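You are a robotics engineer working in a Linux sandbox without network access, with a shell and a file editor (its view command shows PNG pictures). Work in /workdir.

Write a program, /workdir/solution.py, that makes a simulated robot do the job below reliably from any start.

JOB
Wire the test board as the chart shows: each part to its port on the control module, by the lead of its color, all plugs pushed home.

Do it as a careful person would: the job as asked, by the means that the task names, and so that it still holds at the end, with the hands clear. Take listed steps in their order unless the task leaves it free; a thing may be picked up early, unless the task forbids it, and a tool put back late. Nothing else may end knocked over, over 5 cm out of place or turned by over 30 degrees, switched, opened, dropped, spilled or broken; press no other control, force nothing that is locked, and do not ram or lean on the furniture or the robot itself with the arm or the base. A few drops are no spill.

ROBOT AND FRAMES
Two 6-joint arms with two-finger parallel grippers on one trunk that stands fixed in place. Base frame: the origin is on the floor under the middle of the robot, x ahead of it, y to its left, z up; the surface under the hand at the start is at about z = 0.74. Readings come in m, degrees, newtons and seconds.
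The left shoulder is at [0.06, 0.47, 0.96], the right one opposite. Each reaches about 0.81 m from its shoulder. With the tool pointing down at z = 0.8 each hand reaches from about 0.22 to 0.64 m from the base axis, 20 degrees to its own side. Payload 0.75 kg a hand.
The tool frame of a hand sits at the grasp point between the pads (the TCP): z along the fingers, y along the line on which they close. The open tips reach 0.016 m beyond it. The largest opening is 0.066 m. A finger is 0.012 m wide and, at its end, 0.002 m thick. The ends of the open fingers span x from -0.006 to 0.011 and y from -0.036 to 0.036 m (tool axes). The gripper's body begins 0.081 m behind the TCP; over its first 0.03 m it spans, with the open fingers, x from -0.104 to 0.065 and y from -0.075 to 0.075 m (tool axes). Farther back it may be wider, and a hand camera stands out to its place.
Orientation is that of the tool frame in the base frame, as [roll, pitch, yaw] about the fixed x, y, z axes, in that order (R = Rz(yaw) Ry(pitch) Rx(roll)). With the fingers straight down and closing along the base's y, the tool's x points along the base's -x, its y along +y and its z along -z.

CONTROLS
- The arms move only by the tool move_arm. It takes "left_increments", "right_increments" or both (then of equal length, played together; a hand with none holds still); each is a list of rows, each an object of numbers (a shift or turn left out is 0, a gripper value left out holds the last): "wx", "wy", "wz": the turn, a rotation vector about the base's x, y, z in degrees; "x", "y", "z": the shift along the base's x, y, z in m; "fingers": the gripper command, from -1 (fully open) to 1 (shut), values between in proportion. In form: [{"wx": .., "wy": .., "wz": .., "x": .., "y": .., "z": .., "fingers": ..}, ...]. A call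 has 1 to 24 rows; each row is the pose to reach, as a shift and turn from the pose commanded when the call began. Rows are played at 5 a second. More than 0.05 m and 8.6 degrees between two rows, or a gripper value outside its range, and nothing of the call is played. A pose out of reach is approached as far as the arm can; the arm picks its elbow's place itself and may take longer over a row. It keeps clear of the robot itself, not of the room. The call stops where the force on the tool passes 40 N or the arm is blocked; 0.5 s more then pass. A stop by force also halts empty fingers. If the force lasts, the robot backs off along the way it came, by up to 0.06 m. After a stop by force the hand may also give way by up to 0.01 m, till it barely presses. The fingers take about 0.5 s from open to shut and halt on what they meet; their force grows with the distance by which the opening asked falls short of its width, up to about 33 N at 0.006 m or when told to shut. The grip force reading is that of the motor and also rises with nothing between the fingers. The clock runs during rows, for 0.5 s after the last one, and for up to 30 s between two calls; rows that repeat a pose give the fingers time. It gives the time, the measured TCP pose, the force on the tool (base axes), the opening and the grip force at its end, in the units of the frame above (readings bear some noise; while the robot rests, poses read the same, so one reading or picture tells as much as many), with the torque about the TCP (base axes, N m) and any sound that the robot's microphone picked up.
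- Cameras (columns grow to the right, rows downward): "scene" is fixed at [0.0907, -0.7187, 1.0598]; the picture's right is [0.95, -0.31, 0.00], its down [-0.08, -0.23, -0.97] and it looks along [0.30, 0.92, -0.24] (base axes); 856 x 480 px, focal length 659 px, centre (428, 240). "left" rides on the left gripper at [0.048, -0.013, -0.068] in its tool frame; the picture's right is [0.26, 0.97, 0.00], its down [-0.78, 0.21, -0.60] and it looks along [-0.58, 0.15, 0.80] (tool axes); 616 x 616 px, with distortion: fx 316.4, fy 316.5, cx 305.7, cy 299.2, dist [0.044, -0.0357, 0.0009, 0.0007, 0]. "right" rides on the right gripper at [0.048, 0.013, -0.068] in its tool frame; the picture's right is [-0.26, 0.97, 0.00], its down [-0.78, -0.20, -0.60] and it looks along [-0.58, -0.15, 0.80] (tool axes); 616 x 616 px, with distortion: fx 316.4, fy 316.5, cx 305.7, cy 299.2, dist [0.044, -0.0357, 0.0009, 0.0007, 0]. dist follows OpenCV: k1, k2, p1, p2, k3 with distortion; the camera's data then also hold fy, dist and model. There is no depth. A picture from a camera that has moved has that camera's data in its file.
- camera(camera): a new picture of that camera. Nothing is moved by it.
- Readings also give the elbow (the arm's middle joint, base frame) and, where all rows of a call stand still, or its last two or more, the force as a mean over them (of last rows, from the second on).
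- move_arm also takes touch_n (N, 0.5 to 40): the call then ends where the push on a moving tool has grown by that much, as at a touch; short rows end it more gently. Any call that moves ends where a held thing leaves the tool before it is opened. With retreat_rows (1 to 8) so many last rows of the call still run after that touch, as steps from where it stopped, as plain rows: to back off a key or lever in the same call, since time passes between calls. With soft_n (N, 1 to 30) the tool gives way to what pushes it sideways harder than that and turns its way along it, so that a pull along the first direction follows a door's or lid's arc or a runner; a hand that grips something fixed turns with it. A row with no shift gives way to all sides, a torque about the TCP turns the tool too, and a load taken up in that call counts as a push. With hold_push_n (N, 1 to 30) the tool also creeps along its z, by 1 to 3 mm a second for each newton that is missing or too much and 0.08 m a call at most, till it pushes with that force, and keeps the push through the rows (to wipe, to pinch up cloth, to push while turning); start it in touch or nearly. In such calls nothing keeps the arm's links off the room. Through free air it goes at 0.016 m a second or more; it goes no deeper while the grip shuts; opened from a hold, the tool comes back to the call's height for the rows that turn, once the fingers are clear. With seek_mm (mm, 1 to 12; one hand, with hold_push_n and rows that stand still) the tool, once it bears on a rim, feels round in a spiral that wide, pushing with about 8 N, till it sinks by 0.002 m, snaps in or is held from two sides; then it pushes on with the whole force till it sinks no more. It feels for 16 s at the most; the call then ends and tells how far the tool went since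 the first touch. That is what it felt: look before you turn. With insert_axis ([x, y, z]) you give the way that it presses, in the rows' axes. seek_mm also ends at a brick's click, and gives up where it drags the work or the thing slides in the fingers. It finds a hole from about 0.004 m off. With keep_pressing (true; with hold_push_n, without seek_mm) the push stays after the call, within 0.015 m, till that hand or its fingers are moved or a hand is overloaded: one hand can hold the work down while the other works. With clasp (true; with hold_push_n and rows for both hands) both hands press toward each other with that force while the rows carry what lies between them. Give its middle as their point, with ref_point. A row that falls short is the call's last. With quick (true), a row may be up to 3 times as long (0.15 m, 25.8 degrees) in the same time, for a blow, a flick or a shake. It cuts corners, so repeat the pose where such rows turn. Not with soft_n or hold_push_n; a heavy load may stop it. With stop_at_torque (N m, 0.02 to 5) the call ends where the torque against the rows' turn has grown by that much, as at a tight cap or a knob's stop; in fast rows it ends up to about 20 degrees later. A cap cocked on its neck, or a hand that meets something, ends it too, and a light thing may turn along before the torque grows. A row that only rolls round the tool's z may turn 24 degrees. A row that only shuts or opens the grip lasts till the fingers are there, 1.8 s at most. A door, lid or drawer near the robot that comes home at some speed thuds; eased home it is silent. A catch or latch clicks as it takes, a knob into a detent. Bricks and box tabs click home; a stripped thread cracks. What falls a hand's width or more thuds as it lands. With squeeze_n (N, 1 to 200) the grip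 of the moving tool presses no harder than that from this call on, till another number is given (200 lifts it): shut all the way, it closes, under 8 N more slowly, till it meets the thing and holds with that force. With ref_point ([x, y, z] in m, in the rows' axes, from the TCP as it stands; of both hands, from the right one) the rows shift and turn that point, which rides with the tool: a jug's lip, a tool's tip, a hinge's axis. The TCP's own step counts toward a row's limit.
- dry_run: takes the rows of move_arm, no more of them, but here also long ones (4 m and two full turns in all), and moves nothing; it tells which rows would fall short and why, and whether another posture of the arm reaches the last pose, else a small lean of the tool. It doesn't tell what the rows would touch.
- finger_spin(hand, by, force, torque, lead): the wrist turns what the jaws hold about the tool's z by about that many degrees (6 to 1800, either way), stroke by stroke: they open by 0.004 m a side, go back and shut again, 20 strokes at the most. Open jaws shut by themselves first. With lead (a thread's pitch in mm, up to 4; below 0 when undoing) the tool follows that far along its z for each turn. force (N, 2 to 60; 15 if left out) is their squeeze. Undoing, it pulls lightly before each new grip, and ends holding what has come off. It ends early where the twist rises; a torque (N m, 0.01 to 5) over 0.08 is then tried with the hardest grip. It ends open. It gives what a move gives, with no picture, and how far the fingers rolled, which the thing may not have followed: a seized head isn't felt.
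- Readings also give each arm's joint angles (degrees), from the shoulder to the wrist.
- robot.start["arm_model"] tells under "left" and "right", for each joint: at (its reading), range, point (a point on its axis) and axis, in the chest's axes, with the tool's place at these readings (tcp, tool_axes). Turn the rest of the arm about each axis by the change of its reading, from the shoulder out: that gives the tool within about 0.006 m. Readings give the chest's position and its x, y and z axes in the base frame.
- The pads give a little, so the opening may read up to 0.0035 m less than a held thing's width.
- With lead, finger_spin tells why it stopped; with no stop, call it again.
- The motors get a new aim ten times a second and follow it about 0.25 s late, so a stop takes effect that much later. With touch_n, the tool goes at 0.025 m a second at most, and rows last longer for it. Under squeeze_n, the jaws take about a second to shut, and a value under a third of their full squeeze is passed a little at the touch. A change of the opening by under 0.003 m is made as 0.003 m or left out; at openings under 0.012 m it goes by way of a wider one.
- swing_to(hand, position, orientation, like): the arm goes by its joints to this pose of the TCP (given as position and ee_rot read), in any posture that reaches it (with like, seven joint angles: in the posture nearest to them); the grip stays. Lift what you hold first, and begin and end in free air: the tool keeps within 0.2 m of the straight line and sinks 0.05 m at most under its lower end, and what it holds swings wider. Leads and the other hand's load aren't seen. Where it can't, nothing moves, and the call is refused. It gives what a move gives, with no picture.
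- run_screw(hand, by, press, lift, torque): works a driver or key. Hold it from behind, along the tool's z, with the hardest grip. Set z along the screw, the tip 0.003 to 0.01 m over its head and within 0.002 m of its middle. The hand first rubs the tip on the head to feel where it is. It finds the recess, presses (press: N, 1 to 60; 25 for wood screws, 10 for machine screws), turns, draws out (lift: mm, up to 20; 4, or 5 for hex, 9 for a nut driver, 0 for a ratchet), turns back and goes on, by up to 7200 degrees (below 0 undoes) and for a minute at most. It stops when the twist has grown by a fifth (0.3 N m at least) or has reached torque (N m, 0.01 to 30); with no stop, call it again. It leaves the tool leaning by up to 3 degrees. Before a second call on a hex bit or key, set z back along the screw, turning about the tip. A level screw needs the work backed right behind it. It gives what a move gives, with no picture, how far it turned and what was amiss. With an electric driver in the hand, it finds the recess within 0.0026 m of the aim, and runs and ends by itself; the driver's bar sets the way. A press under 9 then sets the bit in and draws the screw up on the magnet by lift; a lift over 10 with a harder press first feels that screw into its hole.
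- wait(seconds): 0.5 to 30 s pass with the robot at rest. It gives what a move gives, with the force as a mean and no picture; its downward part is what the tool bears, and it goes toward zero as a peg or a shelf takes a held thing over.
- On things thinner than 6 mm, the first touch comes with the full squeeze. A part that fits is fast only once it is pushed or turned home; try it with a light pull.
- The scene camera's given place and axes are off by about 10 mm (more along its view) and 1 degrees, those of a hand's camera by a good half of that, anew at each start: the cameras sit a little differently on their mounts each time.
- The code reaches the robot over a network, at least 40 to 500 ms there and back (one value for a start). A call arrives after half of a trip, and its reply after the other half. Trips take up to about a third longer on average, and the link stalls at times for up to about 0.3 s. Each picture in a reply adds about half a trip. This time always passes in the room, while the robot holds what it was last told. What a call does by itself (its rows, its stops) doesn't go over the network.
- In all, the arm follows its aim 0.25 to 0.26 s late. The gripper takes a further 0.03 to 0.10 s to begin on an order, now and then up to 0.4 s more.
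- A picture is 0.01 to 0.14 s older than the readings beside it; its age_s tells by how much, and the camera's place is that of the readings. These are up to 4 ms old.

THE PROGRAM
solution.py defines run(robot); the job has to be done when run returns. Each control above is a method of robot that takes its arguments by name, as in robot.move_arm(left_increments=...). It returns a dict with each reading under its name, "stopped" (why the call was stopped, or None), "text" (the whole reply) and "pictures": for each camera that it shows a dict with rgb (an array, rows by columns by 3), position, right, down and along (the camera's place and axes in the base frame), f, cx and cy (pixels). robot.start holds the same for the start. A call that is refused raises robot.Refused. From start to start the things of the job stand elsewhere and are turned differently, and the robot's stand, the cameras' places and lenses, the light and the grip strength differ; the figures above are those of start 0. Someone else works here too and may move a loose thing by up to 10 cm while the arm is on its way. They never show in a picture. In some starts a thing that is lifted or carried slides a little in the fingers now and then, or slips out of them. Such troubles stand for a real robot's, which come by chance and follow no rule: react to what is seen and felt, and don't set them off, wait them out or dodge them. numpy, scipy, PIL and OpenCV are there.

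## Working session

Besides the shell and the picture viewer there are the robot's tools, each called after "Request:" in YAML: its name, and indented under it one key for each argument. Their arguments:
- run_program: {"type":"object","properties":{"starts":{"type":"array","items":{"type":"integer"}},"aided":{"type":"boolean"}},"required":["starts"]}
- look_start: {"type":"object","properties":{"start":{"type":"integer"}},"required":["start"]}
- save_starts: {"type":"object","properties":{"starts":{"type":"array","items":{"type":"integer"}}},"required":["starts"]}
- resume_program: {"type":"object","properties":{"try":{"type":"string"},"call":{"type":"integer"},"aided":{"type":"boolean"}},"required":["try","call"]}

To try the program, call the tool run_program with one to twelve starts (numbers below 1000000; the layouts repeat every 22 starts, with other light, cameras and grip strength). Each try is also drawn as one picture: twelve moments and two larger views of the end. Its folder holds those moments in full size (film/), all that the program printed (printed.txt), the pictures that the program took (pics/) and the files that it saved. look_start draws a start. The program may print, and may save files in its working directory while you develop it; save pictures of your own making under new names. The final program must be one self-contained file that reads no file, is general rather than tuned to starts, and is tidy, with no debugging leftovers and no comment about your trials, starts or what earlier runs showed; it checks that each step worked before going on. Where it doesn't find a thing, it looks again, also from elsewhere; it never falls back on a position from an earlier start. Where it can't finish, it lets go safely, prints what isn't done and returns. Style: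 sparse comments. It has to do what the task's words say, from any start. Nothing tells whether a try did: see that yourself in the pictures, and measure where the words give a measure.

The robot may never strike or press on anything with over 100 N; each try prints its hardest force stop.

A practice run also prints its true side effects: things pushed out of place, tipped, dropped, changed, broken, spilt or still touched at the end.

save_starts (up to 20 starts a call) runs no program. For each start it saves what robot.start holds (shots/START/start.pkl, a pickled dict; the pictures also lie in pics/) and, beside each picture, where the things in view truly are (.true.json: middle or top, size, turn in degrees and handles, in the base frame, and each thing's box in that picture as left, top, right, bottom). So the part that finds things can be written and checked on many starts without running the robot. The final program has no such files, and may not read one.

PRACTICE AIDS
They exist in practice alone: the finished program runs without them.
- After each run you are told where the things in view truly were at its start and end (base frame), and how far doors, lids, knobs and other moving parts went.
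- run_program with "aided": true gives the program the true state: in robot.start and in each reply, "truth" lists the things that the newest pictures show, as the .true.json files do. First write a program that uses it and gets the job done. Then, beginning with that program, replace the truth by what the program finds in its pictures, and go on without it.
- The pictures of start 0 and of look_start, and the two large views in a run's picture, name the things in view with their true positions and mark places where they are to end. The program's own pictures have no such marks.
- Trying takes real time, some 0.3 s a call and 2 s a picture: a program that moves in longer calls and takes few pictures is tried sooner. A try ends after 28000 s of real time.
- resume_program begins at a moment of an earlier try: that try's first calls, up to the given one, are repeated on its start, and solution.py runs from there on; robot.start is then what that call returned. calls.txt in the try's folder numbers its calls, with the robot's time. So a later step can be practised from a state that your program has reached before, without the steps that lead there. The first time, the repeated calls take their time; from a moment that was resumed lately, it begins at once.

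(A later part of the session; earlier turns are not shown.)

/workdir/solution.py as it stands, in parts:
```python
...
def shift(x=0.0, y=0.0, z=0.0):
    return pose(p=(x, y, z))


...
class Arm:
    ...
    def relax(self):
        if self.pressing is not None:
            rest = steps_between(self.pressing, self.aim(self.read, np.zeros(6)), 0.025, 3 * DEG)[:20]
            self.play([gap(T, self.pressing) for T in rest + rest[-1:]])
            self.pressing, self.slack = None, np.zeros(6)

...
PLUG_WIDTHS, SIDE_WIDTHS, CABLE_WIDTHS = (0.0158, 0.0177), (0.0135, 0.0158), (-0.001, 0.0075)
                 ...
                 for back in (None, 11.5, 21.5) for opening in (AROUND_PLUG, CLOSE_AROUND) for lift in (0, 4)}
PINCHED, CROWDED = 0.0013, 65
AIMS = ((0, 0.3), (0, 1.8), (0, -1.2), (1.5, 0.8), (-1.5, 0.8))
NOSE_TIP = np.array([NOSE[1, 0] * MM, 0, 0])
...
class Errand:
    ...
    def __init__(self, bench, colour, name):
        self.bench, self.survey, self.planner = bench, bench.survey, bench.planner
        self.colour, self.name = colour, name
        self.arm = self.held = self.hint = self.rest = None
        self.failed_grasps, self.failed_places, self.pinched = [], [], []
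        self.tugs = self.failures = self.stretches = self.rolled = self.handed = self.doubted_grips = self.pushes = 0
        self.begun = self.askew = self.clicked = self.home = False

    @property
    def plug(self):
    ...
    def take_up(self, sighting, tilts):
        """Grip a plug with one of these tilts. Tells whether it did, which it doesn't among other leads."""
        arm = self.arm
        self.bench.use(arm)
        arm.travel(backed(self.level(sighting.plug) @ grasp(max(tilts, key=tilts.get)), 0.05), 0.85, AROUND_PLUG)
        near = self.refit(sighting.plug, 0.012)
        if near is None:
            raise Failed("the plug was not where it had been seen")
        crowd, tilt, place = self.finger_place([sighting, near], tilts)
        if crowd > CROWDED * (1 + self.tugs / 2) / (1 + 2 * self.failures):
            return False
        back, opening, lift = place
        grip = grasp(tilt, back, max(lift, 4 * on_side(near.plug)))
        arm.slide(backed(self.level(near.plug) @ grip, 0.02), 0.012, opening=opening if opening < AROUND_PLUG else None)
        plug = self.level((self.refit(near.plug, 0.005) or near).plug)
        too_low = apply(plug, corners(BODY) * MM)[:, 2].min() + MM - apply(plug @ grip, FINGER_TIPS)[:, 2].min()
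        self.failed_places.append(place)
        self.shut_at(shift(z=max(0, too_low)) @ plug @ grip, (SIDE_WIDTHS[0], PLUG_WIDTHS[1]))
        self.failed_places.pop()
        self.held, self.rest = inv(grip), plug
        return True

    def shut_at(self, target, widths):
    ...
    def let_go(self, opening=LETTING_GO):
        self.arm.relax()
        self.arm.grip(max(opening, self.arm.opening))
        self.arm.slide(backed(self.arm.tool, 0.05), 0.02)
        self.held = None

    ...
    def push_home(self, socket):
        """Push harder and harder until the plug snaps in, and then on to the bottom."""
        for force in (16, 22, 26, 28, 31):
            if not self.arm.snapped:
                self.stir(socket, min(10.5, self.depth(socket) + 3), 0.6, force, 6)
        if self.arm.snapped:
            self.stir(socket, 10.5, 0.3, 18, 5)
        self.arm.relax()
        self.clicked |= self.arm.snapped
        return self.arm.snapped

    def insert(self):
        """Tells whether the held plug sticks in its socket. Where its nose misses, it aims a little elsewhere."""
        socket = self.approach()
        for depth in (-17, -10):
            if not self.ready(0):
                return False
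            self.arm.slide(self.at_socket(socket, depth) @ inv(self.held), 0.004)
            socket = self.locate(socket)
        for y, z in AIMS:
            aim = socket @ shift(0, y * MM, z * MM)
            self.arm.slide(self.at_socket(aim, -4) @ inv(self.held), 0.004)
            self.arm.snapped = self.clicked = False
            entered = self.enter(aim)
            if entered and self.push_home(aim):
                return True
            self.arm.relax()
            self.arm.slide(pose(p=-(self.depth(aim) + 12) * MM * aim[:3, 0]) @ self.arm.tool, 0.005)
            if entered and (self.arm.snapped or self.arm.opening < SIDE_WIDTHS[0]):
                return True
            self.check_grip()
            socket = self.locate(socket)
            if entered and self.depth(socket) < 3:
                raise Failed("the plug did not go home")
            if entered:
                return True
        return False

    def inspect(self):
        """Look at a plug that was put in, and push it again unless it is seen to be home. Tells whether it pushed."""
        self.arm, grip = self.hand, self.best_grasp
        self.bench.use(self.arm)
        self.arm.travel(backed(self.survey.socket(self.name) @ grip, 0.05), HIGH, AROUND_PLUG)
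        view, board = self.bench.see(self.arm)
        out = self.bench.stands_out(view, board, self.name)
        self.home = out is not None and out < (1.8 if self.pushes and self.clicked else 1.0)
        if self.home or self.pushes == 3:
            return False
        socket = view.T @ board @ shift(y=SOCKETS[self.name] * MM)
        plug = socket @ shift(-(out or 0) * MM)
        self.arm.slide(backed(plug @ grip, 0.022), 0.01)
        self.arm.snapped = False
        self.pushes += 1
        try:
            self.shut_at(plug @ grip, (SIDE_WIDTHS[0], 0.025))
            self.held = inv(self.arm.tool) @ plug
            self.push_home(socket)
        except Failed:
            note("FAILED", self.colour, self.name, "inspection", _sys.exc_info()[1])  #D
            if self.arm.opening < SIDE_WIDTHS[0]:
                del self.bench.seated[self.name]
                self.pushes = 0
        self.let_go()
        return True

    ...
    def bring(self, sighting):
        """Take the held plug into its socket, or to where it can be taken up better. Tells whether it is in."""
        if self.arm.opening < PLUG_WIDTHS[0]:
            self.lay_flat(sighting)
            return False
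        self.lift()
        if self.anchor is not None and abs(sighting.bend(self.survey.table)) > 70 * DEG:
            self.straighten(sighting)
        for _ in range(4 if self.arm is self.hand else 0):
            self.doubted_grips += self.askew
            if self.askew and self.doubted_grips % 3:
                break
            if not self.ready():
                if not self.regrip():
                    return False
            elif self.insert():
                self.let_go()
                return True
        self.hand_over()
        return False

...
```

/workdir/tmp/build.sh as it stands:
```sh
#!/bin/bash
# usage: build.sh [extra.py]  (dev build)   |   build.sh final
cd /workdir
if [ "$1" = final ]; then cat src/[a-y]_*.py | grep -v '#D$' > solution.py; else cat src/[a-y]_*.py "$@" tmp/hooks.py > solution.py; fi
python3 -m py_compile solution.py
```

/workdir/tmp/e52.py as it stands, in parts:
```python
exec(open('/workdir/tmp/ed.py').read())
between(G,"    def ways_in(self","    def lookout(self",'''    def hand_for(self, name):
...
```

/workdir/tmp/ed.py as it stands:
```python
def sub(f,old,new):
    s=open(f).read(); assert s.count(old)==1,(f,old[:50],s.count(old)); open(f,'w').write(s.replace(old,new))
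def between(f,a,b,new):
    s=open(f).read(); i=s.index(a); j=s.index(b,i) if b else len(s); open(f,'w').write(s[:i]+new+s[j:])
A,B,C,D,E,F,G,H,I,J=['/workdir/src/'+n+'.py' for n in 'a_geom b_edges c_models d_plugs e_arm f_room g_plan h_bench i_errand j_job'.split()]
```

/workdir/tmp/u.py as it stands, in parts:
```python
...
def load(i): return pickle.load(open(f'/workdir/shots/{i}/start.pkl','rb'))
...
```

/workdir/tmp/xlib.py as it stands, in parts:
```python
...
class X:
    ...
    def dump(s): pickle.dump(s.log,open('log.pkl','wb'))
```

```bash
cd /workdir && sed -n 160,192p runs/041_start161/trace.txt | cut -c1-170; echo ...; grep -n -A12 "check port 1 (0.99" runs/041_start161/trace.txt | cut -c1-170; echo; sed -n 366,450p runs/041_start164/trace.txt | cut -c1-170
```

```text
  in hand 0.84 [(46, 59), (21, 21)] [ 0.  -1.1 -0.2 -1.3  0.2 -0.8]
  draped 0
  pad [-14.2  -0.2   1.6] ease 8.0
      [call 137 pic 36 left]
  in hand 0.86 [(48, 59), (21, 21)] [ 0.   0.2 -0.1 -0.5  0.1  0.3]
  board (192, 0.7, (20, 30)) plug [ -0.2   0.6  -0.6 -36.1  -1.   -0.3]
  pad [-13.7  -0.3   1.2] ease 8.0
      [call 139 pic 37 left]
  in hand 0.86 [(48, 59), (21, 21)] [-0.1  0.1 -0.   0.  -0.  -0. ]
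  board (225, 0.82, (20, 30)) plug [  0.1  -0.1  -0.1 -26.9  -0.7   0.3]
  pad [-13.7  -0.3   1.3] ease 8.0
      [call 141 pic 38 left]
  in hand 0.86 [(48, 59), (21, 21)] [-0.1 -0.  -0.1  0.  -0.   0. ]
  board (231, 0.86, (16, 16)) plug [ -0.2  -0.3   0.2 -19.9   0.4   0. ]
   press 5 [ 3.5 -0.4  0.6] [ 0.4  0.  -0.5] [-8.1, 2.4, -0.1] 48.1
   press 6 [ 5.2 -0.1  0.4] [ 0.1 -0.4 -0.7] [-4.9, 0.5, -3.8] 48.1
   press 11 [ 7.3 -0.8  0.4] [ 0.5 -0.1 -0.7] [-19.0, 2.9, 1.5] 48.6
   press 16 [ 8.8 -1.1 -0.2] [ 0.5  0.  -0.3] [-26.5, 5.0, 2.3] 49.0
   press 22 [ 9.  -1.4 -0.5] [ 0.5  0.2 -0.2] [-33.6, 4.0, 1.9] 49.1
   press 26 [10.5 -1.6 -0.2] [ 0.4 -0.3 -0.4] [-32.1, 4.2, -1.3] 49.1
   press 28 [11.  -1.7 -0.3] [ 0.4 -0.2 -0.5] [-32.3, 3.5, -0.5] 49.2
   press 31 [11.7 -1.8 -0.4] [ 0.4 -0.5 -0.6] [-35.4, 2.6, -3.2] 49.3
      [call 152] stopped in row 6 (left hand): the force on the tool passed its limit at 40 N (the readings are from after the stop); the commanded pose is now the mea
      [call 153 pic 39 left]
  in hand 0.85 [(47, 59), (21, 21)] [ 0.   6.6 -0.1  1.9  0.  -3.3]
  board (159, 0.86, (0, 0)) plug [ 0.   4.4 -1.1 -0.1  0.3 -0.1]
SEATED blue port 1 303 UNCLICKED
      [call 157 pic 40 left]
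  check port 1 (0.93, 95, array([-0.2,  3.2, -1.3, -0.9,  0.2, -0.2]))
  checkpoint 157
      [call 160 pic 41 right]
 look right [318. -73.] -10
   sees white ['(319 -74 741 | r0 p-1 h-102)']
...
401:  check port 1 (0.99, 101, array([-0.2,  0.9,  0.7, -1.3, -0.1, -0.2]))
402-   miss [0.4 0.1 1. ] [-4.8, 2.6, 2.8]
403-  grip 0.0169
404-      [call 322] heard: snap
405-   press 16 [10.6 -0.7  0. ] [ 0.  -0.2 -0.5] [-20.7, 4.4, -0.8] 48.7
406-   press 18 [10.9 -1.  -0.3] [-0.1 -0.2 -0. ] [-15.5, -2.4, -7.4] 48.8
407-      [call 328 pic 86 left]
408-  check port 2 (1.0, 102, array([-0.1,  1.5,  0.7,  0.4,  0. , -0.2]))
409-      [call 330 pic 87 left]
410-  check port 3 (0.96, 98, array([ 0.1, -0. , -0.7,  0.2,  0.3, -0.2]))
411-      [call 332 pic 88 left]
412-  check port 4 (0.91, 93, array([-0.7,  1.8, -0. ,  0.2,  0.1, -0. ]))
413-      [call 334 pic 89 left]

 look right [ 339. -109.] -10
   sees yellow ['(375 -112 744 | r-0 p1 h-71)']
 take yellow (375 -112 744 | r-0 p1 h-71) right 20 for door switch
      [call 308 pic 78 right]
  refit 0.98 True (377 -113 743 | r-1 p3 h-71) [ 2.5 -0.7 -1.2]
  place (26.0, 20, (None, 0.03, 4)) (44.75, 20)
      [call 310 pic 79 right]
  refit 0.84 True (377 -113 743 | r-1 p2 h-71) [-0.1 -0.   0. ]
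   miss [ 0.3 -1.9 -1.6] [1.0, 1.8, 2.0]
  grip 0.0175
      [call 314 pic 80 right]
  in hand 0.87 [(48, 58), (21, 21)] [ 0.   1.6 -0.2  1.7 -0.3  4.3]
  draped 158
  pad [-17.2   0.3  -0.3] ease 8.0
      [call 316 pic 81 right]
  in hand 0.91 [(52, 59), (21, 21)] [  0.1 -16.5  -0.2   5.7  -0.1   5.4]
  board (106, 0.9, (0, 0)) plug [  0.2 -16.1  -0.6 -29.3   0.5   7.3]
  pad [-23.5   0.3   1.1] ease 8.0
      [call 318 pic 82 right]
  in hand 0.43 [(31, 67), (7, 21)] [ -0.  -21.7   0.1  -2.7   0.1   6.8]
  board (87, 0.87, (27, 30)) plug [ -0.1  -0.2   0.2 -29.5   0.7  -0.1]
  pad [-23.5   0.3   1.1] ease 8.0
      [call 320 pic 83 right]
  in hand 0.38 [(28, 67), (5, 21)] [ -0.  -17.6   0.1  -3.    0.2   6.4]
  board (105, 0.94, (29, 30)) plug [ -0.1  -0.    0.1 -20.2  -0.8  -0. ]
   press 5 [ 1.   2.3 -1.1] [-0.1  0.4 -0.1] [-15.0, -7.9, 2.0] 56.2
   press 6 [ 1.3  3.6 -0.7] [ 0.1 -0.  -0.1] [-0.3, 8.3, -0.9] 56.1
   press 6 [2.2 6.5 0. ] [ 0.5 -0.7  0.7] [2.7, 10.4, -4.4] 55.9
   press 11 [1.9 7.3 0.5] [ 0.4 -0.2  0.1] [-2.4, 8.7, -4.5] 56.3
      [call 328 pic 84 right]
  in hand 0.2 [(15, 59), (1, 21)] [ 0.  11.3 -0.   2.9 -0.   0.5]
  board (95, 0.81, (2, 2)) plug [  0.9  -1.2  -0.  -12.1   3.9   2.5]
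   press 5 [-5.5  2.1 -2.3] [-0.5  0.6  0.1] [-14.7, -6.8, 2.5] 55.4
   press 6 [-4.7  3.8 -1.4] [-0.2  0.2  0.1] [-8.5, 0.7, -2.2] 55.4
   press 6 [-2.8  5.9 -0.1] [ 0.4  0.1 -0.1] [0.3, 7.3, -2.6] 55.5
      [call 335 pic 85 right]
  in hand 0.36 [(25, 59), (4, 21)] [-0.   0.6 -0.   6.6  0.1  4.5]
  board (101, 0.89, (19, 20)) plug [  0.6  -0.4  -0.1 -19.4   6.1   2.1]
   press 5 [-4.8  3.3 -1.2] [-0.   0.8 -0.1] [-12.1, -2.9, 2.6] 55.9
   press 6 [-4.5  2.6 -3.9] [-0.1  0.6 -0.2] [-4.1, 4.9, -3.4] 56.1
   press 6 [-4.6  3.9 -4.8] [-0.2  0.5 -0.4] [-4.4, 5.3, -1.6] 56.3
      [call 342 pic 86 right]
  in hand 0.28 [(20, 59), (2, 21)] [-0.  -0.3  0.   6.2  0.1  1. ]
  board (89, 0.8, (21, 28)) plug [  0.    0.4  -0.6 -19.4   1.4  -5.8]
   press 5 [-3.   3.2 -2.5] [-0.1  0.4  0.3] [-12.6, -4.5, 0.7] 55.9
   press 6 [-3.   4.1 -2.6] [0.  0.1 0.3] [0.0, 7.7, -3.5] 55.9
   press 6 [-2.7  5.2 -2.5] [ 0.5 -0.3  0.3] [-2.1, 5.0, -5.5] 55.7
      [call 349 pic 87 right]
  in hand 0.32 [(15, 61), (11, 21)] [ -0.1 -17.7   0.2  13.8   0.2  -1.3]
  board (90, 0.81, (23, 29)) plug [  0.7  -0.2   0.1 -21.3   5.7  -5.1]
   press 5 [-4.5  3.6 -2.9] [-0.2  0.7  0.5] [-14.2, -3.3, -0.3] 55.6
   press 6 [-3.8  5.  -2.9] [0.2 0.2 0. ] [-1.3, 7.4, -3.9] 55.5
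   press 6 [-3.5  6.8 -3.1] [ 0.2 -0.   0. ] [-4.8, 3.8, -4.3] 55.7
      [call 356 pic 88 right]
  in hand 0.32 [(22, 67), (3, 11)] [ -0.1 -54.1   0.   -1.3   0.1  24.4]
  board (87, 0.81, (21, 29)) plug [  0.1  -0.4  -0.2 -20.4   1.9  -5. ]
  spot (384 -270 744 | r0 p0 h-20) 0
      [call 357] stopped in row 10 (right hand): the force on the tool passed its limit at 51 N (the readings are from after the stop); the commanded pose is now the m
FAILED yellow door switch the plug slipped out
  checkpoint 359
      [call 361 pic 89 right]
 look right [ 379. -159.] -10
   sees yellow ['(398 -203 743 | r0 p-0 h-40)']
 take yellow (398 -203 743 | r0 p-0 h-40) right 40 for door switch
      [call 363 pic 90 right]
  refit 0.96 True (401 -206 742 | r-0 p0 h-39) [ 3.6 -3.1 -0.3]
  place (6.5, 10, (11.5, 0.03, 0)) (34.0, 40)
      [call 365 pic 91 right]
  refit 0.89 True (399 -204 743 | r-1 p1 h-40) [-1.9  2.6  0.1]
   miss [ 1.1 -1.4  0.8] [-2.8, -3.1, 1.8]
  grip 0.017
      [call 369 pic 92 right]
  in hand 0.86 [(49, 60), (21, 21)] [-0.1 -0.2 -0.  -1.5 -0.1 -0.6]
  draped 0
  pad [-10.    0.1   1.1] ease 8.0
      [call 371 pic 93 right]
  in hand 0.88 [(50, 60), (21, 21)] [-0.   0.1 -0.2 -0.  -0.  -0. ]
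  board (95, 0.84, (22, 24)) plug [ -0.3   0.4   0.  -36.1  -2.5  -2.4]
  pad [-10.    0.1   1.1] ease 8.0
      [call 373 pic 94 right]
  in hand 0.89 [(51, 60), (21, 21)] [-0.1  0.  -0.1  0.  -0.1 -0. ]
  board (123, 0.89, (28, 30)) plug [ -0.5   0.6  -0.2 -28.7  -0.6  -0.3]
  pad [-10.    0.1   1.1] ease 8.0
      [call 375 pic 95 right]
  in hand 0.9 [(52, 60), (21, 21)] [-0.1  0.1 -0.  -0.   0.  -0. ]
```

```bash
cd /workdir && cat tmp/sheet.py; python3 tmp/sheet.py 041_start164 78 90
```

```text
import sys, glob, cv2, numpy as np, json
run, a, b = sys.argv[1], int(sys.argv[2]), int(sys.argv[3])
cols = int(sys.argv[4]) if len(sys.argv) > 4 else 8
size = int(sys.argv[5]) if len(sys.argv) > 5 else 200
fs = sorted(glob.glob(f'/workdir/runs/{run}/pics/*.png'), key=lambda f: int(f.split('/')[-1].split('_')[0]))
ims = []
for f in fs:
    n = int(f.split('/')[-1].split('_')[0])
    if a <= n <= b:
        im = cv2.resize(cv2.imread(f), (size, size), interpolation=cv2.INTER_AREA)
        p = json.load(open(f[:-3] + 'json'))['position']
        cv2.putText(im, f'{n}{f.split("_")[-1][0]} z{p[2]*1000:.0f}', (2, 14), 0, 0.45, (0, 255, 255), 1)
        ims.append(im)
ims += [np.zeros_like(ims[0])] * (-len(ims) % cols)
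cv2.imwrite('/workdir/tmp/v.png', np.vstack([np.hstack(ims[i:i + cols]) for i in range(0, len(ims), cols)]))
print(len(ims))
8
```

```bash
cd /workdir && python3 - <<'E'
import pickle,cv2,numpy as np
L=pickle.load(open('runs/041_start164/log.pkl','rb'))
P=[(i+1,e) for i,(n,k,e) in enumerate(L) if n=='camera']
ims=[]
for c,e in P[79:91]:
    im=cv2.imdecode(e['pic']['png'],1)[...,::-1].copy(); im=cv2.resize(im,(380,380),interpolation=cv2.INTER_AREA)
    cv2.putText(im,'%d op %.1f'%(c,e['ctx']['opening']*1e3),(4,16),0,0.5,(0,255,255),1); ims.append(im)
cv2.imwrite('tmp/v.png',np.vstack([np.hstack(ims[i:i+4]) for i in range(0,12,4)]))
print(L[356][2]['text'][:900])
E
```

```text
t: 816.7
left_position: [0.3365, 0.45, 1.0107]
left_ee_rot: [179.2, 2.3, -177.8]
left_ft_force: [0.6, -0.3, 0.1]
left_ft_torque: [0.03, 0.03, 0.03]
left_opening: 0.066
left_finger_force: 0.0
left_joint angles: [4.8, -16.0, 0.0, 116.4, -1.1, 77.4, 7.2]
left_elbow: [0.0349, 0.472, 1.265]
right_position: [0.3851, -0.1678, 0.8435]
right_ee_rot: [171.0, 4.0, 160.7]
right_ft_force: [2.0, 9.2, -3.6]
right_ft_torque: [0.18, -0.16, -0.18]
right_opening: 0.0026
right_finger_force: 27.6
right_joint angles: [42.6, 21.9, 0.0, 104.1, 1.1, 44.2, 60.9]
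right_elbow: [0.1828, -0.3572, 1.2159]
right joints allow a turn about the tool's z of: [110.0, -230.0]
chest position: [0.0003, 0.0001, 0.9601]
chest axes: [[1.0, -0.0002, -0.0002], [0.0002, 1.0, -0.0003], [0.0002, 0.0003, 1.0]]
stops so far: 1, the hardest at 51 N
stopped in row 10 (right hand): the force on the tool passed its limit at 51 N (the readin
```

View /workdir/tmp/v.png

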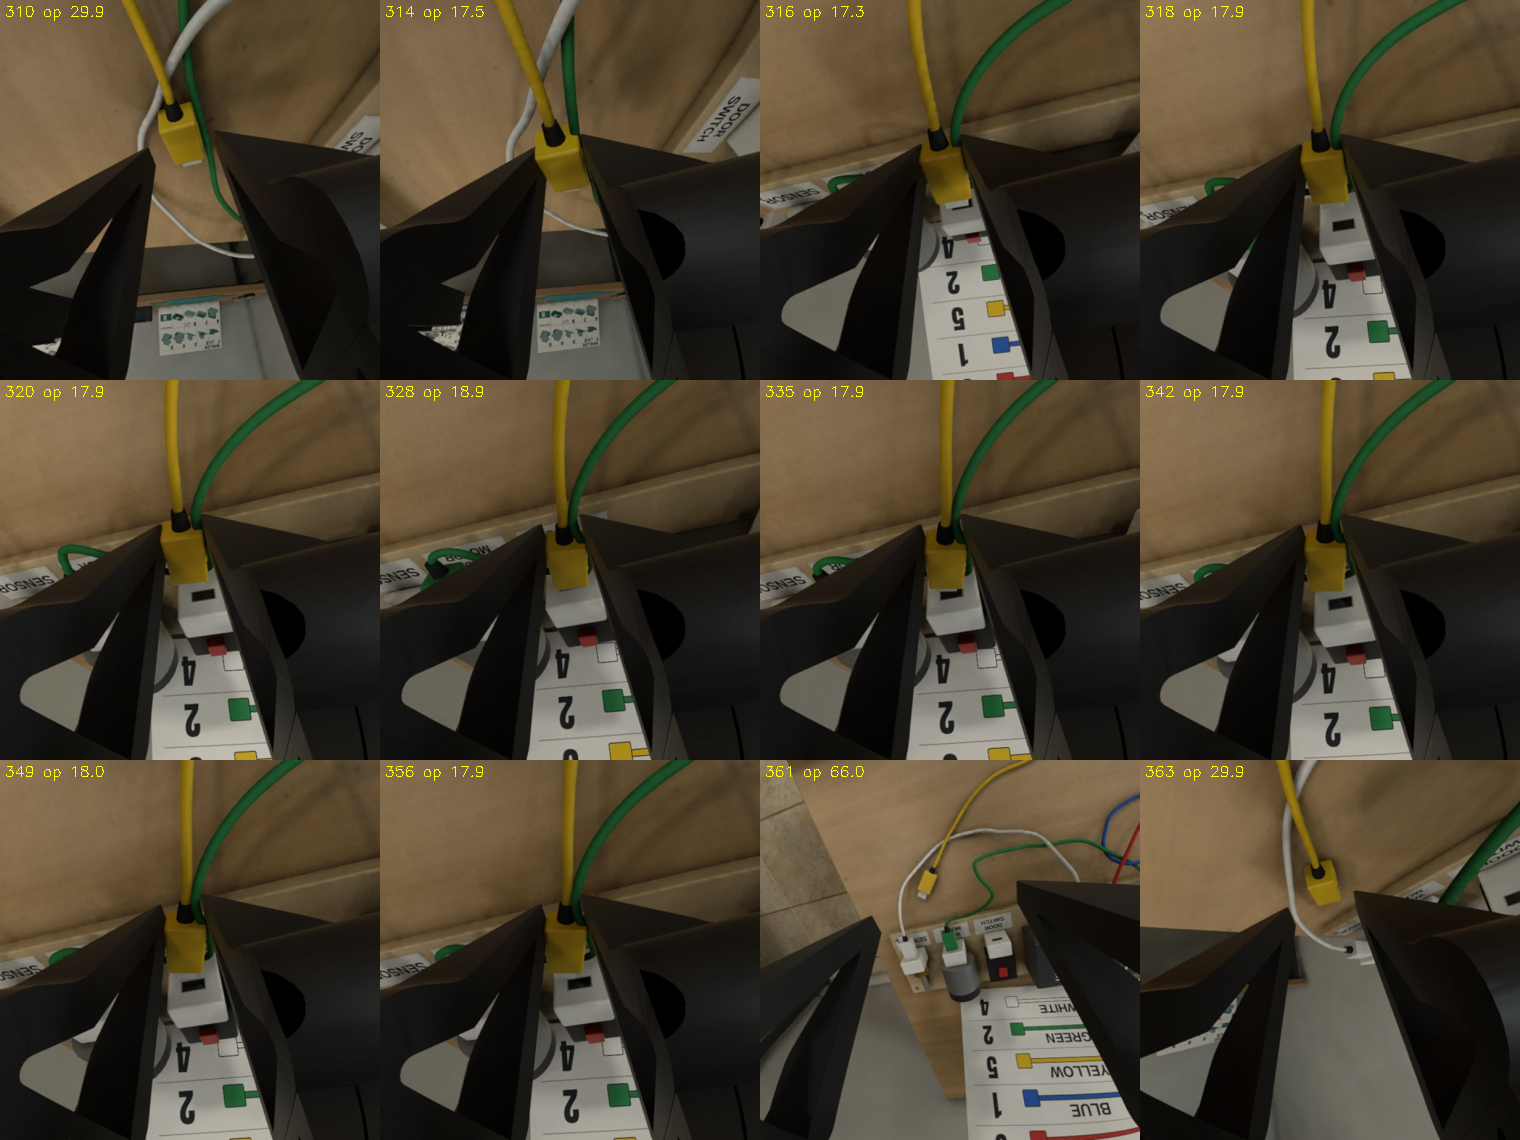

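```bash
cd /workdir && cat > tmp/g1.py <<'E'
import glob,re,collections,numpy as np
rows=[]
for f in sorted(glob.glob('runs/0[234]*_start*/trace.txt')):
    run=f.split('/')[1]
    if run[:3] not in ('022','026','028','031','034','041'): continue
    L=open(f).read().split('\n')
    for i,l in enumerate(L):
        if l.startswith('  grip') and i+3<len(L):
            k=[j for j in range(i+1,min(i+5,len(L))) if L[j].startswith('  draped')]
            if not k: continue
            j=k[0]; call=[re.search(r'call (\d+) pic',x) for x in L[i:j]]; call=[int(c[1]) for c in call if c][0]
            end=next((m for m in range(j,len(L)) if L[m].startswith(('SEATED','FAILED',' take','  grip'))),len(L)-1)
            seg=L[j:end+1]
            shares=[float(x.split()[2]) for x in L[i:end] if x.startswith('  in hand')]
            rows.append((run,call,float(l.split()[1])*1e3,int(L[j].split()[1]),L[end].split()[0],sum(x.startswith('   press 5') for x in seg),min(shares),sum('stopped' in x for x in seg)))
print(len(rows)); print(sorted(collections.Counter(round(r[2],1) for r in rows).items()))
for r in rows:
    if r[2]>17.25: print(r)
import pickle; pickle.dump(rows,open('tmp/grips.pkl','wb'))
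E
python3 tmp/g1.py
```

```text
Traceback (most recent call last):
  File "/workdir/tmp/g1.py", line 15, in <module>
    rows.append((run,call,float(l.split()[1])*1e3,int(L[j].split()[1]),L[end].split()[0],sum(x.startswith('   press 5') for x in seg),min(shares),sum('stopped' in x for x in seg)))
                                                                       ~~~~~~~~~~~~~~^^^
IndexError: list index out of range
```

```bash
cd /workdir && sed -i 's/L\[end\].split()\[0\]/(L[end].split() or ["-"])[0]/' tmp/g1.py && python3 tmp/g1.py
```

```text
1068
[(16.6, 22), (16.7, 98), (16.8, 358), (16.9, 352), (17.0, 164), (17.1, 48), (17.2, 8), (17.3, 14), (17.4, 1), (17.5, 3)]
('022_start36', 63, 17.5, 11, 'SEATED', 3, 0.38, 0)
('026_start81', 106, 17.5, 2, 'take', 0, 0.3, 0)
('026_start81', 121, 17.3, 7, 'take', 5, 0.33, 0)
('026_start81', 178, 17.3, 0, 'take', 0, 0.41, 0)
('026_start81', 341, 17.3, 3, 'take', 5, 0.29, 0)
('026_start81', 413, 17.3, 128, 'take', 0, 0.29, 0)
('026_start81', 428, 17.3, 40, 'take', 5, 0.29, 0)
('026_start81', 578, 17.3, 0, 'take', 5, 0.37, 0)
('026_start81', 686, 17.3, 424, 'take', 0, 0.57, 0)
('026_start81', 1188, 17.3, 562, 'take', 0, 0.25, 0)
('026_start81', 1453, 17.3, 1, 'take', 0, 0.25, 0)
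('026_start81', 3122, 17.3, 6, 'take', 5, 0.31, 0)
('026_start84', 141, 17.3, 0, 'FAILED', 0, 0.77, 1)
('028_start81', 234, 17.3, 0, 'SEATED', 6, 0.75, 0)
('031_start111', 194, 17.3, 127, 'take', 0, 0.76, 1)
('031_start119', 277, 17.4, 0, 'SEATED', 6, 0.44, 0)
('041_start145', 298, 17.3, 0, 'SEATED', 1, 0.94, 0)
('041_start164', 314, 17.5, 158, 'FAILED', 5, 0.2, 1)
```

```bash
cd /workdir && python3 - <<'E'
import pickle,collections,numpy as np
R=pickle.load(open('tmp/grips.pkl','rb')); by=collections.defaultdict(list)
for r in R: by[r[0]].append(r[2])
print(sorted(collections.Counter(round(float(np.median(v)),1) for v in by.values()).items()))
for k,v in by.items():
    if np.median(v)>17.04: print(k,v[:14])
for lo,hi in ((16,17.05),(17.05,17.15),(17.15,17.25),(17.25,18)):
    X=[r for r in R if lo<r[2]<hi and r[0]!='026_start81']
    print(lo,hi,len(X),'trouble',sum(r[4]=='FAILED' or r[5]>1 for r in X),'poor fit',sum(r[6]<0.6 for r in X))
print([r for r in R if r[2]<17.25 and (r[4]=='FAILED' or r[5]>1) and r[0]!='026_start81'])
E
```

```text
[(16.6, 2), (16.7, 9), (16.8, 31), (16.9, 19), (17.0, 11)]
16 17.05 879 trouble 42 poor fit 10
17.05 17.15 21 trouble 1 poor fit 1
17.15 17.25 8 trouble 2 poor fit 2
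17.25 18 7 trouble 5 poor fit 3
[('022_start27', 168, 17.0, 0, 'SEATED', 4, 0.75, 2), ('022_start51', 64, 17.2, 0, 'SEATED', 4, 0.71, 0), ('022_start51', 139, 16.8, 0, 'SEATED', 3, 0.54, 0), ('022_start51', 185, 16.8, 0, 'SEATED', 3, 0.71, 0), ('022_start53', 62, 16.8, 0, 'SEATED', 2, 0.81, 0), ('022_start62', 167, 16.8, 0, 'SEATED', 2, 0.79, 0), ('022_start62', 366, 17.2, 225, 'FAILED', 0, 0.53, 2), ('026_start66', 54, 16.8, 0, 'FAILED', 1, 0.87, 3), ('026_start66', 145, 16.9, 0, 'SEATED', 2, 0.82, 0), ('026_start66', 377, 16.8, 0, 'SEATED', 2, 0.74, 0), ('026_start76', 175, 16.9, 0, 'SEATED', 2, 0.76, 0), ('026_start80', 300, 16.8, 0, 'SEATED', 2, 0.72, 0), ('026_start84', 75, 16.9, 0, 'SEATED', 3, 0.88, 0), ('026_start84', 420, 16.9, 0, 'FAILED', 1, 0.89, 1), ('026_start86', 282, 16.8, 0, 'SEATED', 2, 0.84, 0), ('026_start87', 140, 16.8, 0, 'SEATED', 3, 0.8, 0), ('028_start81', 105, 16.9, 0, 'SEATED', 3, 0.82, 0), ('028_start94', 184, 17.0, 0, 'SEATED', 2, 0.82, 0), ('028_start94', 483, 16.8, 0, 'SEATED', 2, 0.84, 2), ('028_start95', 219, 16.7, 0, 'SEATED', 2, 0.88, 0), ('031_start111', 101, 17.0, 0, 'SEATED', 3, 0.9, 0), ('031_start111', 210, 17.0, 979, 'FAILED', 0, 0.54, 1), ('031_start113', 176, 16.9, 0, 'SEATED', 2, 0.84, 0), ('031_start113', 277, 16.9, 0, 'SEATED', 2, 0.86, 0), ('031_start114', 83, 16.6, 1, 'SEATED', 4, 0.89, 0), ('031_start117', 124, 17.0, 0, 'SEATED', 8, 0.8, 0), ('031_start117', 246, 16.7, 0, 'SEATED', 2, 0.8, 0), ('031_start117', 368, 17.0, 0, 'SEATED', 2, 0.76, 0), ('031_start118', 339, 17.0, 0, 'SEATED', 3, 0.73, 0), ('031_start119', 388, 16.9, 12, 'FAILED', 3, 0.6, 4), ('034_start134', 56, 16.7, 0, 'FAILED', 0, 0.86, 1), ('034_start138', 107, 17.0, 0, 'SEATED', 3, 0.76, 0), ('034_start139', 74, 17.0, 0, 'SEATED', 2, 0.82, 0), ('034_start139',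 162, 17.0, 0, 'SEATED', 3, 0.76, 0), ('034_start140', 82, 17.1, 0, 'SEATED', 3, 0.9, 0), ('034_start140', 122, 16.9, 1, 'SEATED', 2, 0.79, 0), ('034_start142', 262, 16.8, 0, 'SEATED', 2, 0.89, 0), ('034_start146', 112, 16.9, 0, 'SEATED', 3, 0.72, 0), ('034_start147', 50, 17.0, 0, 'SEATED', 3, 0.86, 0), ('041_start144', 126, 17.0, 805, 'SEATED', 3, 0.52, 0), ('041_start145', 110, 16.9, 0, 'SEATED', 3, 0.76, 0), ('041_start162', 264, 16.7, 0, 'SEATED', 2, 0.89, 0), ('041_start163', 283, 16.9, 1216, 'SEATED', 2, 0.66, 0), ('041_start164', 281, 16.8, 0, 'SEATED', 2, 0.93, 0), ('041_start169', 245, 16.8, 0, 'SEATED', 3, 0.9, 0)]
```

```bash
cd /workdir && cat > tmp/e53.py <<'E'
exec(open('/workdir/tmp/ed.py').read())
sub(I,"PINCHED, CROWDED = 0.0013, 65\n","CLEAN_GRIP = 0.01725  # A wider grip on a plug is askew or has caught a cable with it.\nPINCHED, CROWDED = 0.0013, 65\n")
sub(I,'''        self.shut_at(shift(z=max(0, too_low)) @ plug @ grip, (SIDE_WIDTHS[0], PLUG_WIDTHS[1]))
''','''        widest = PLUG_WIDTHS[1] if self.failures else CLEAN_GRIP
        self.shut_at(shift(z=max(0, too_low)) @ plug @ grip, (SIDE_WIDTHS[0], widest))
''')
sub(I,"self.home = out is not None and out < (1.8 if self.pushes and self.clicked else 1.0)","self.home = self.clicked and out is not None and out < (1.8 if self.pushes else 1.0)")
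sub(I,'''"""Look at a plug that was put in, and push it again unless it is seen to be home. Tells whether it pushed."""''',
      '''"""Push a plug that was put in again, unless it was heard and is seen to be home. Tells whether it pushed."""''')
E
python3 tmp/e53.py && tmp/build.sh final && python3 tmp/unused.py; awk 'length>120' solution.py | wc -l; grep -n "note(\|checkpoint\|#D\|open(\|pickle\|truth" solution.py; grep -n "#" solution.py | grep -v "# ---"; wc -l solution.py; cp solution.py old/final_042.py; rm -rf old/src_042; cp -r src old/src_042
```

```text
dups []
unused top ['run']
View unused methods []
Fit unused methods []
Map unused methods []
Sighting unused methods []
Failed unused methods []
Arm unused methods []
Survey unused methods []
Planner unused methods []
Bench unused methods []
Errand unused methods []
unused attrs set()
undefined []
0
335:# Its frame: origin in the mouth of port 3, x into the sockets, y to the left. Sizes in mm.
471:# A plug's frame: origin in the middle of its front face, x along its nose, z up. Sizes in mm.
481:SEEMS_NEARER = {"blue": 1.4, "white": 0.7, "yellow": 0.3}  # Against the dark fingers, these colours look larger.
752:# It leans behind the board. Its rows are in the order of the parts, each with a drawn lead and a port's number.
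754:COLOURS = ("green", "blue", "white", "red", "yellow")  # The order of work: as a rule, from the board outward.
758:..#### .####. .####. ..###. #####.
759:###### ###### ###### ..###. ####..
760:..#### ##..## ...### .####. ###...
761:..#### ...### ...### .####. #####.
762:..#### ...##. ...### .#.##. .#.###
763:..#### ..##.. ...### ##.### ....##
764:..#### .##... ##..## ###### ##..##
765:..#### #####. ###### ###### ######
766:..#### ###### .####. ...##. .####.
779:    shapes = np.reshape([c == "#" for c in NUMERALS if c in "#."], (9, 5, 6))
1054:TRAIL = np.array([-0.14, 0, 0])  # About here, behind a plug that is moved, its cable stays put.
1486:CLEAN_GRIP = 0.01725  # A wider grip on a plug is askew or has caught a cable with it.
1492:           (120, 0, 60, 15), (120, 0, 56, 3))  # yaw, pitch, roll, height
1594:        if short > 0.003:  # The fingers can't shut while they lean on the table.
2072:        # Each lead goes into its part first, so that it is pulled and not pushed over the table.
2086 solution.py
```

```bash
cd /workdir && cat > tmp/e54.py <<'E'
exec(open('/workdir/tmp/ed.py').read())
sub(I,'''        self.arm.relax()
        self.clicked |= self.arm.snapped
        return self.arm.snapped
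''','''        return self.arm.snapped
''')
sub(I,"self.arm.snapped = self.clicked = False","self.arm.snapped = False")
sub(I,'''            elif self.insert():
                self.let_go()
''','''            elif self.insert():
                self.let_go()
                self.clicked = self.arm.snapped
''')
sub(I,'''                self.pushes = 0
        self.let_go()
''','''                self.pushes = 0
        self.let_go()
        self.clicked |= self.arm.snapped
''')
E
python3 tmp/e54.py && tmp/build.sh final && python3 tmp/unused.py | tail -2; awk 'length>120' solution.py | wc -l; cp solution.py old/final_042.py; rm -rf old/src_042; cp -r src old/src_042; sed -n '/    def push_home/,/the steps in their order/p' solution.py
```

```text
unused attrs set()
undefined []
0
    def push_home(self, socket):
        """Push harder and harder until the plug snaps in, and then on to the bottom."""
        for force in (16, 22, 26, 28, 31):
            if not self.arm.snapped:
                self.stir(socket, min(10.5, self.depth(socket) + 3), 0.6, force, 6)
        if self.arm.snapped:
            self.stir(socket, 10.5, 0.3, 18, 5)
        return self.arm.snapped

    def insert(self):
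        """Tells whether the held plug sticks in its socket. Where its nose misses, it aims a little elsewhere."""
        socket = self.approach()
        for depth in (-17, -10):
            if not self.ready(0):
                return False
            self.arm.slide(self.at_socket(socket, depth) @ inv(self.held), 0.004)
            socket = self.locate(socket)
        for y, z in AIMS:
            aim = socket @ shift(0, y * MM, z * MM)
            self.arm.slide(self.at_socket(aim, -4) @ inv(self.held), 0.004)
            self.arm.snapped = False
            entered = self.enter(aim)
            if entered and self.push_home(aim):
                return True
            self.arm.relax()
            self.arm.slide(pose(p=-(self.depth(aim) + 12) * MM * aim[:3, 0]) @ self.arm.tool, 0.005)
            if entered and (self.arm.snapped or self.arm.opening < SIDE_WIDTHS[0]):
                return True
            self.check_grip()
            socket = self.locate(socket)
            if entered and self.depth(socket) < 3:
                raise Failed("the plug did not go home")
            if entered:
                return True
        return False

    def inspect(self):
        """Push a plug that was put in again, unless it was heard and is seen to be home. Tells whether it pushed."""
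        self.arm, grip = self.hand, self.best_grasp
        self.bench.use(self.arm)
        self.arm.travel(backed(self.survey.socket(self.name) @ grip, 0.05), HIGH, AROUND_PLUG)
        view, board = self.bench.see(self.arm)
        out = self.bench.stands_out(view, board, self.name)
        self.home = self.clicked and out is not None and out < (1.8 if self.pushes else 1.0)
        if self.home or self.pushes == 3:
            return False
        socket = view.T @ board @ shift(y=SOCKETS[self.name] * MM)
        plug = socket @ shift(-(out or 0) * MM)
        self.arm.slide(backed(plug @ grip, 0.022), 0.01)
        self.arm.snapped = False
        self.pushes += 1
        try:
            self.shut_at(plug @ grip, (SIDE_WIDTHS[0], 0.025))
            self.held = inv(self.arm.tool) @ plug
            self.push_home(socket)
        except Failed:
            if self.arm.opening < SIDE_WIDTHS[0]:
                del self.bench.seated[self.name]
                self.pushes = 0
        self.let_go()
        self.clicked |= self.arm.snapped
        return True

    # ------------------------------------------------------------ the steps in their order
```

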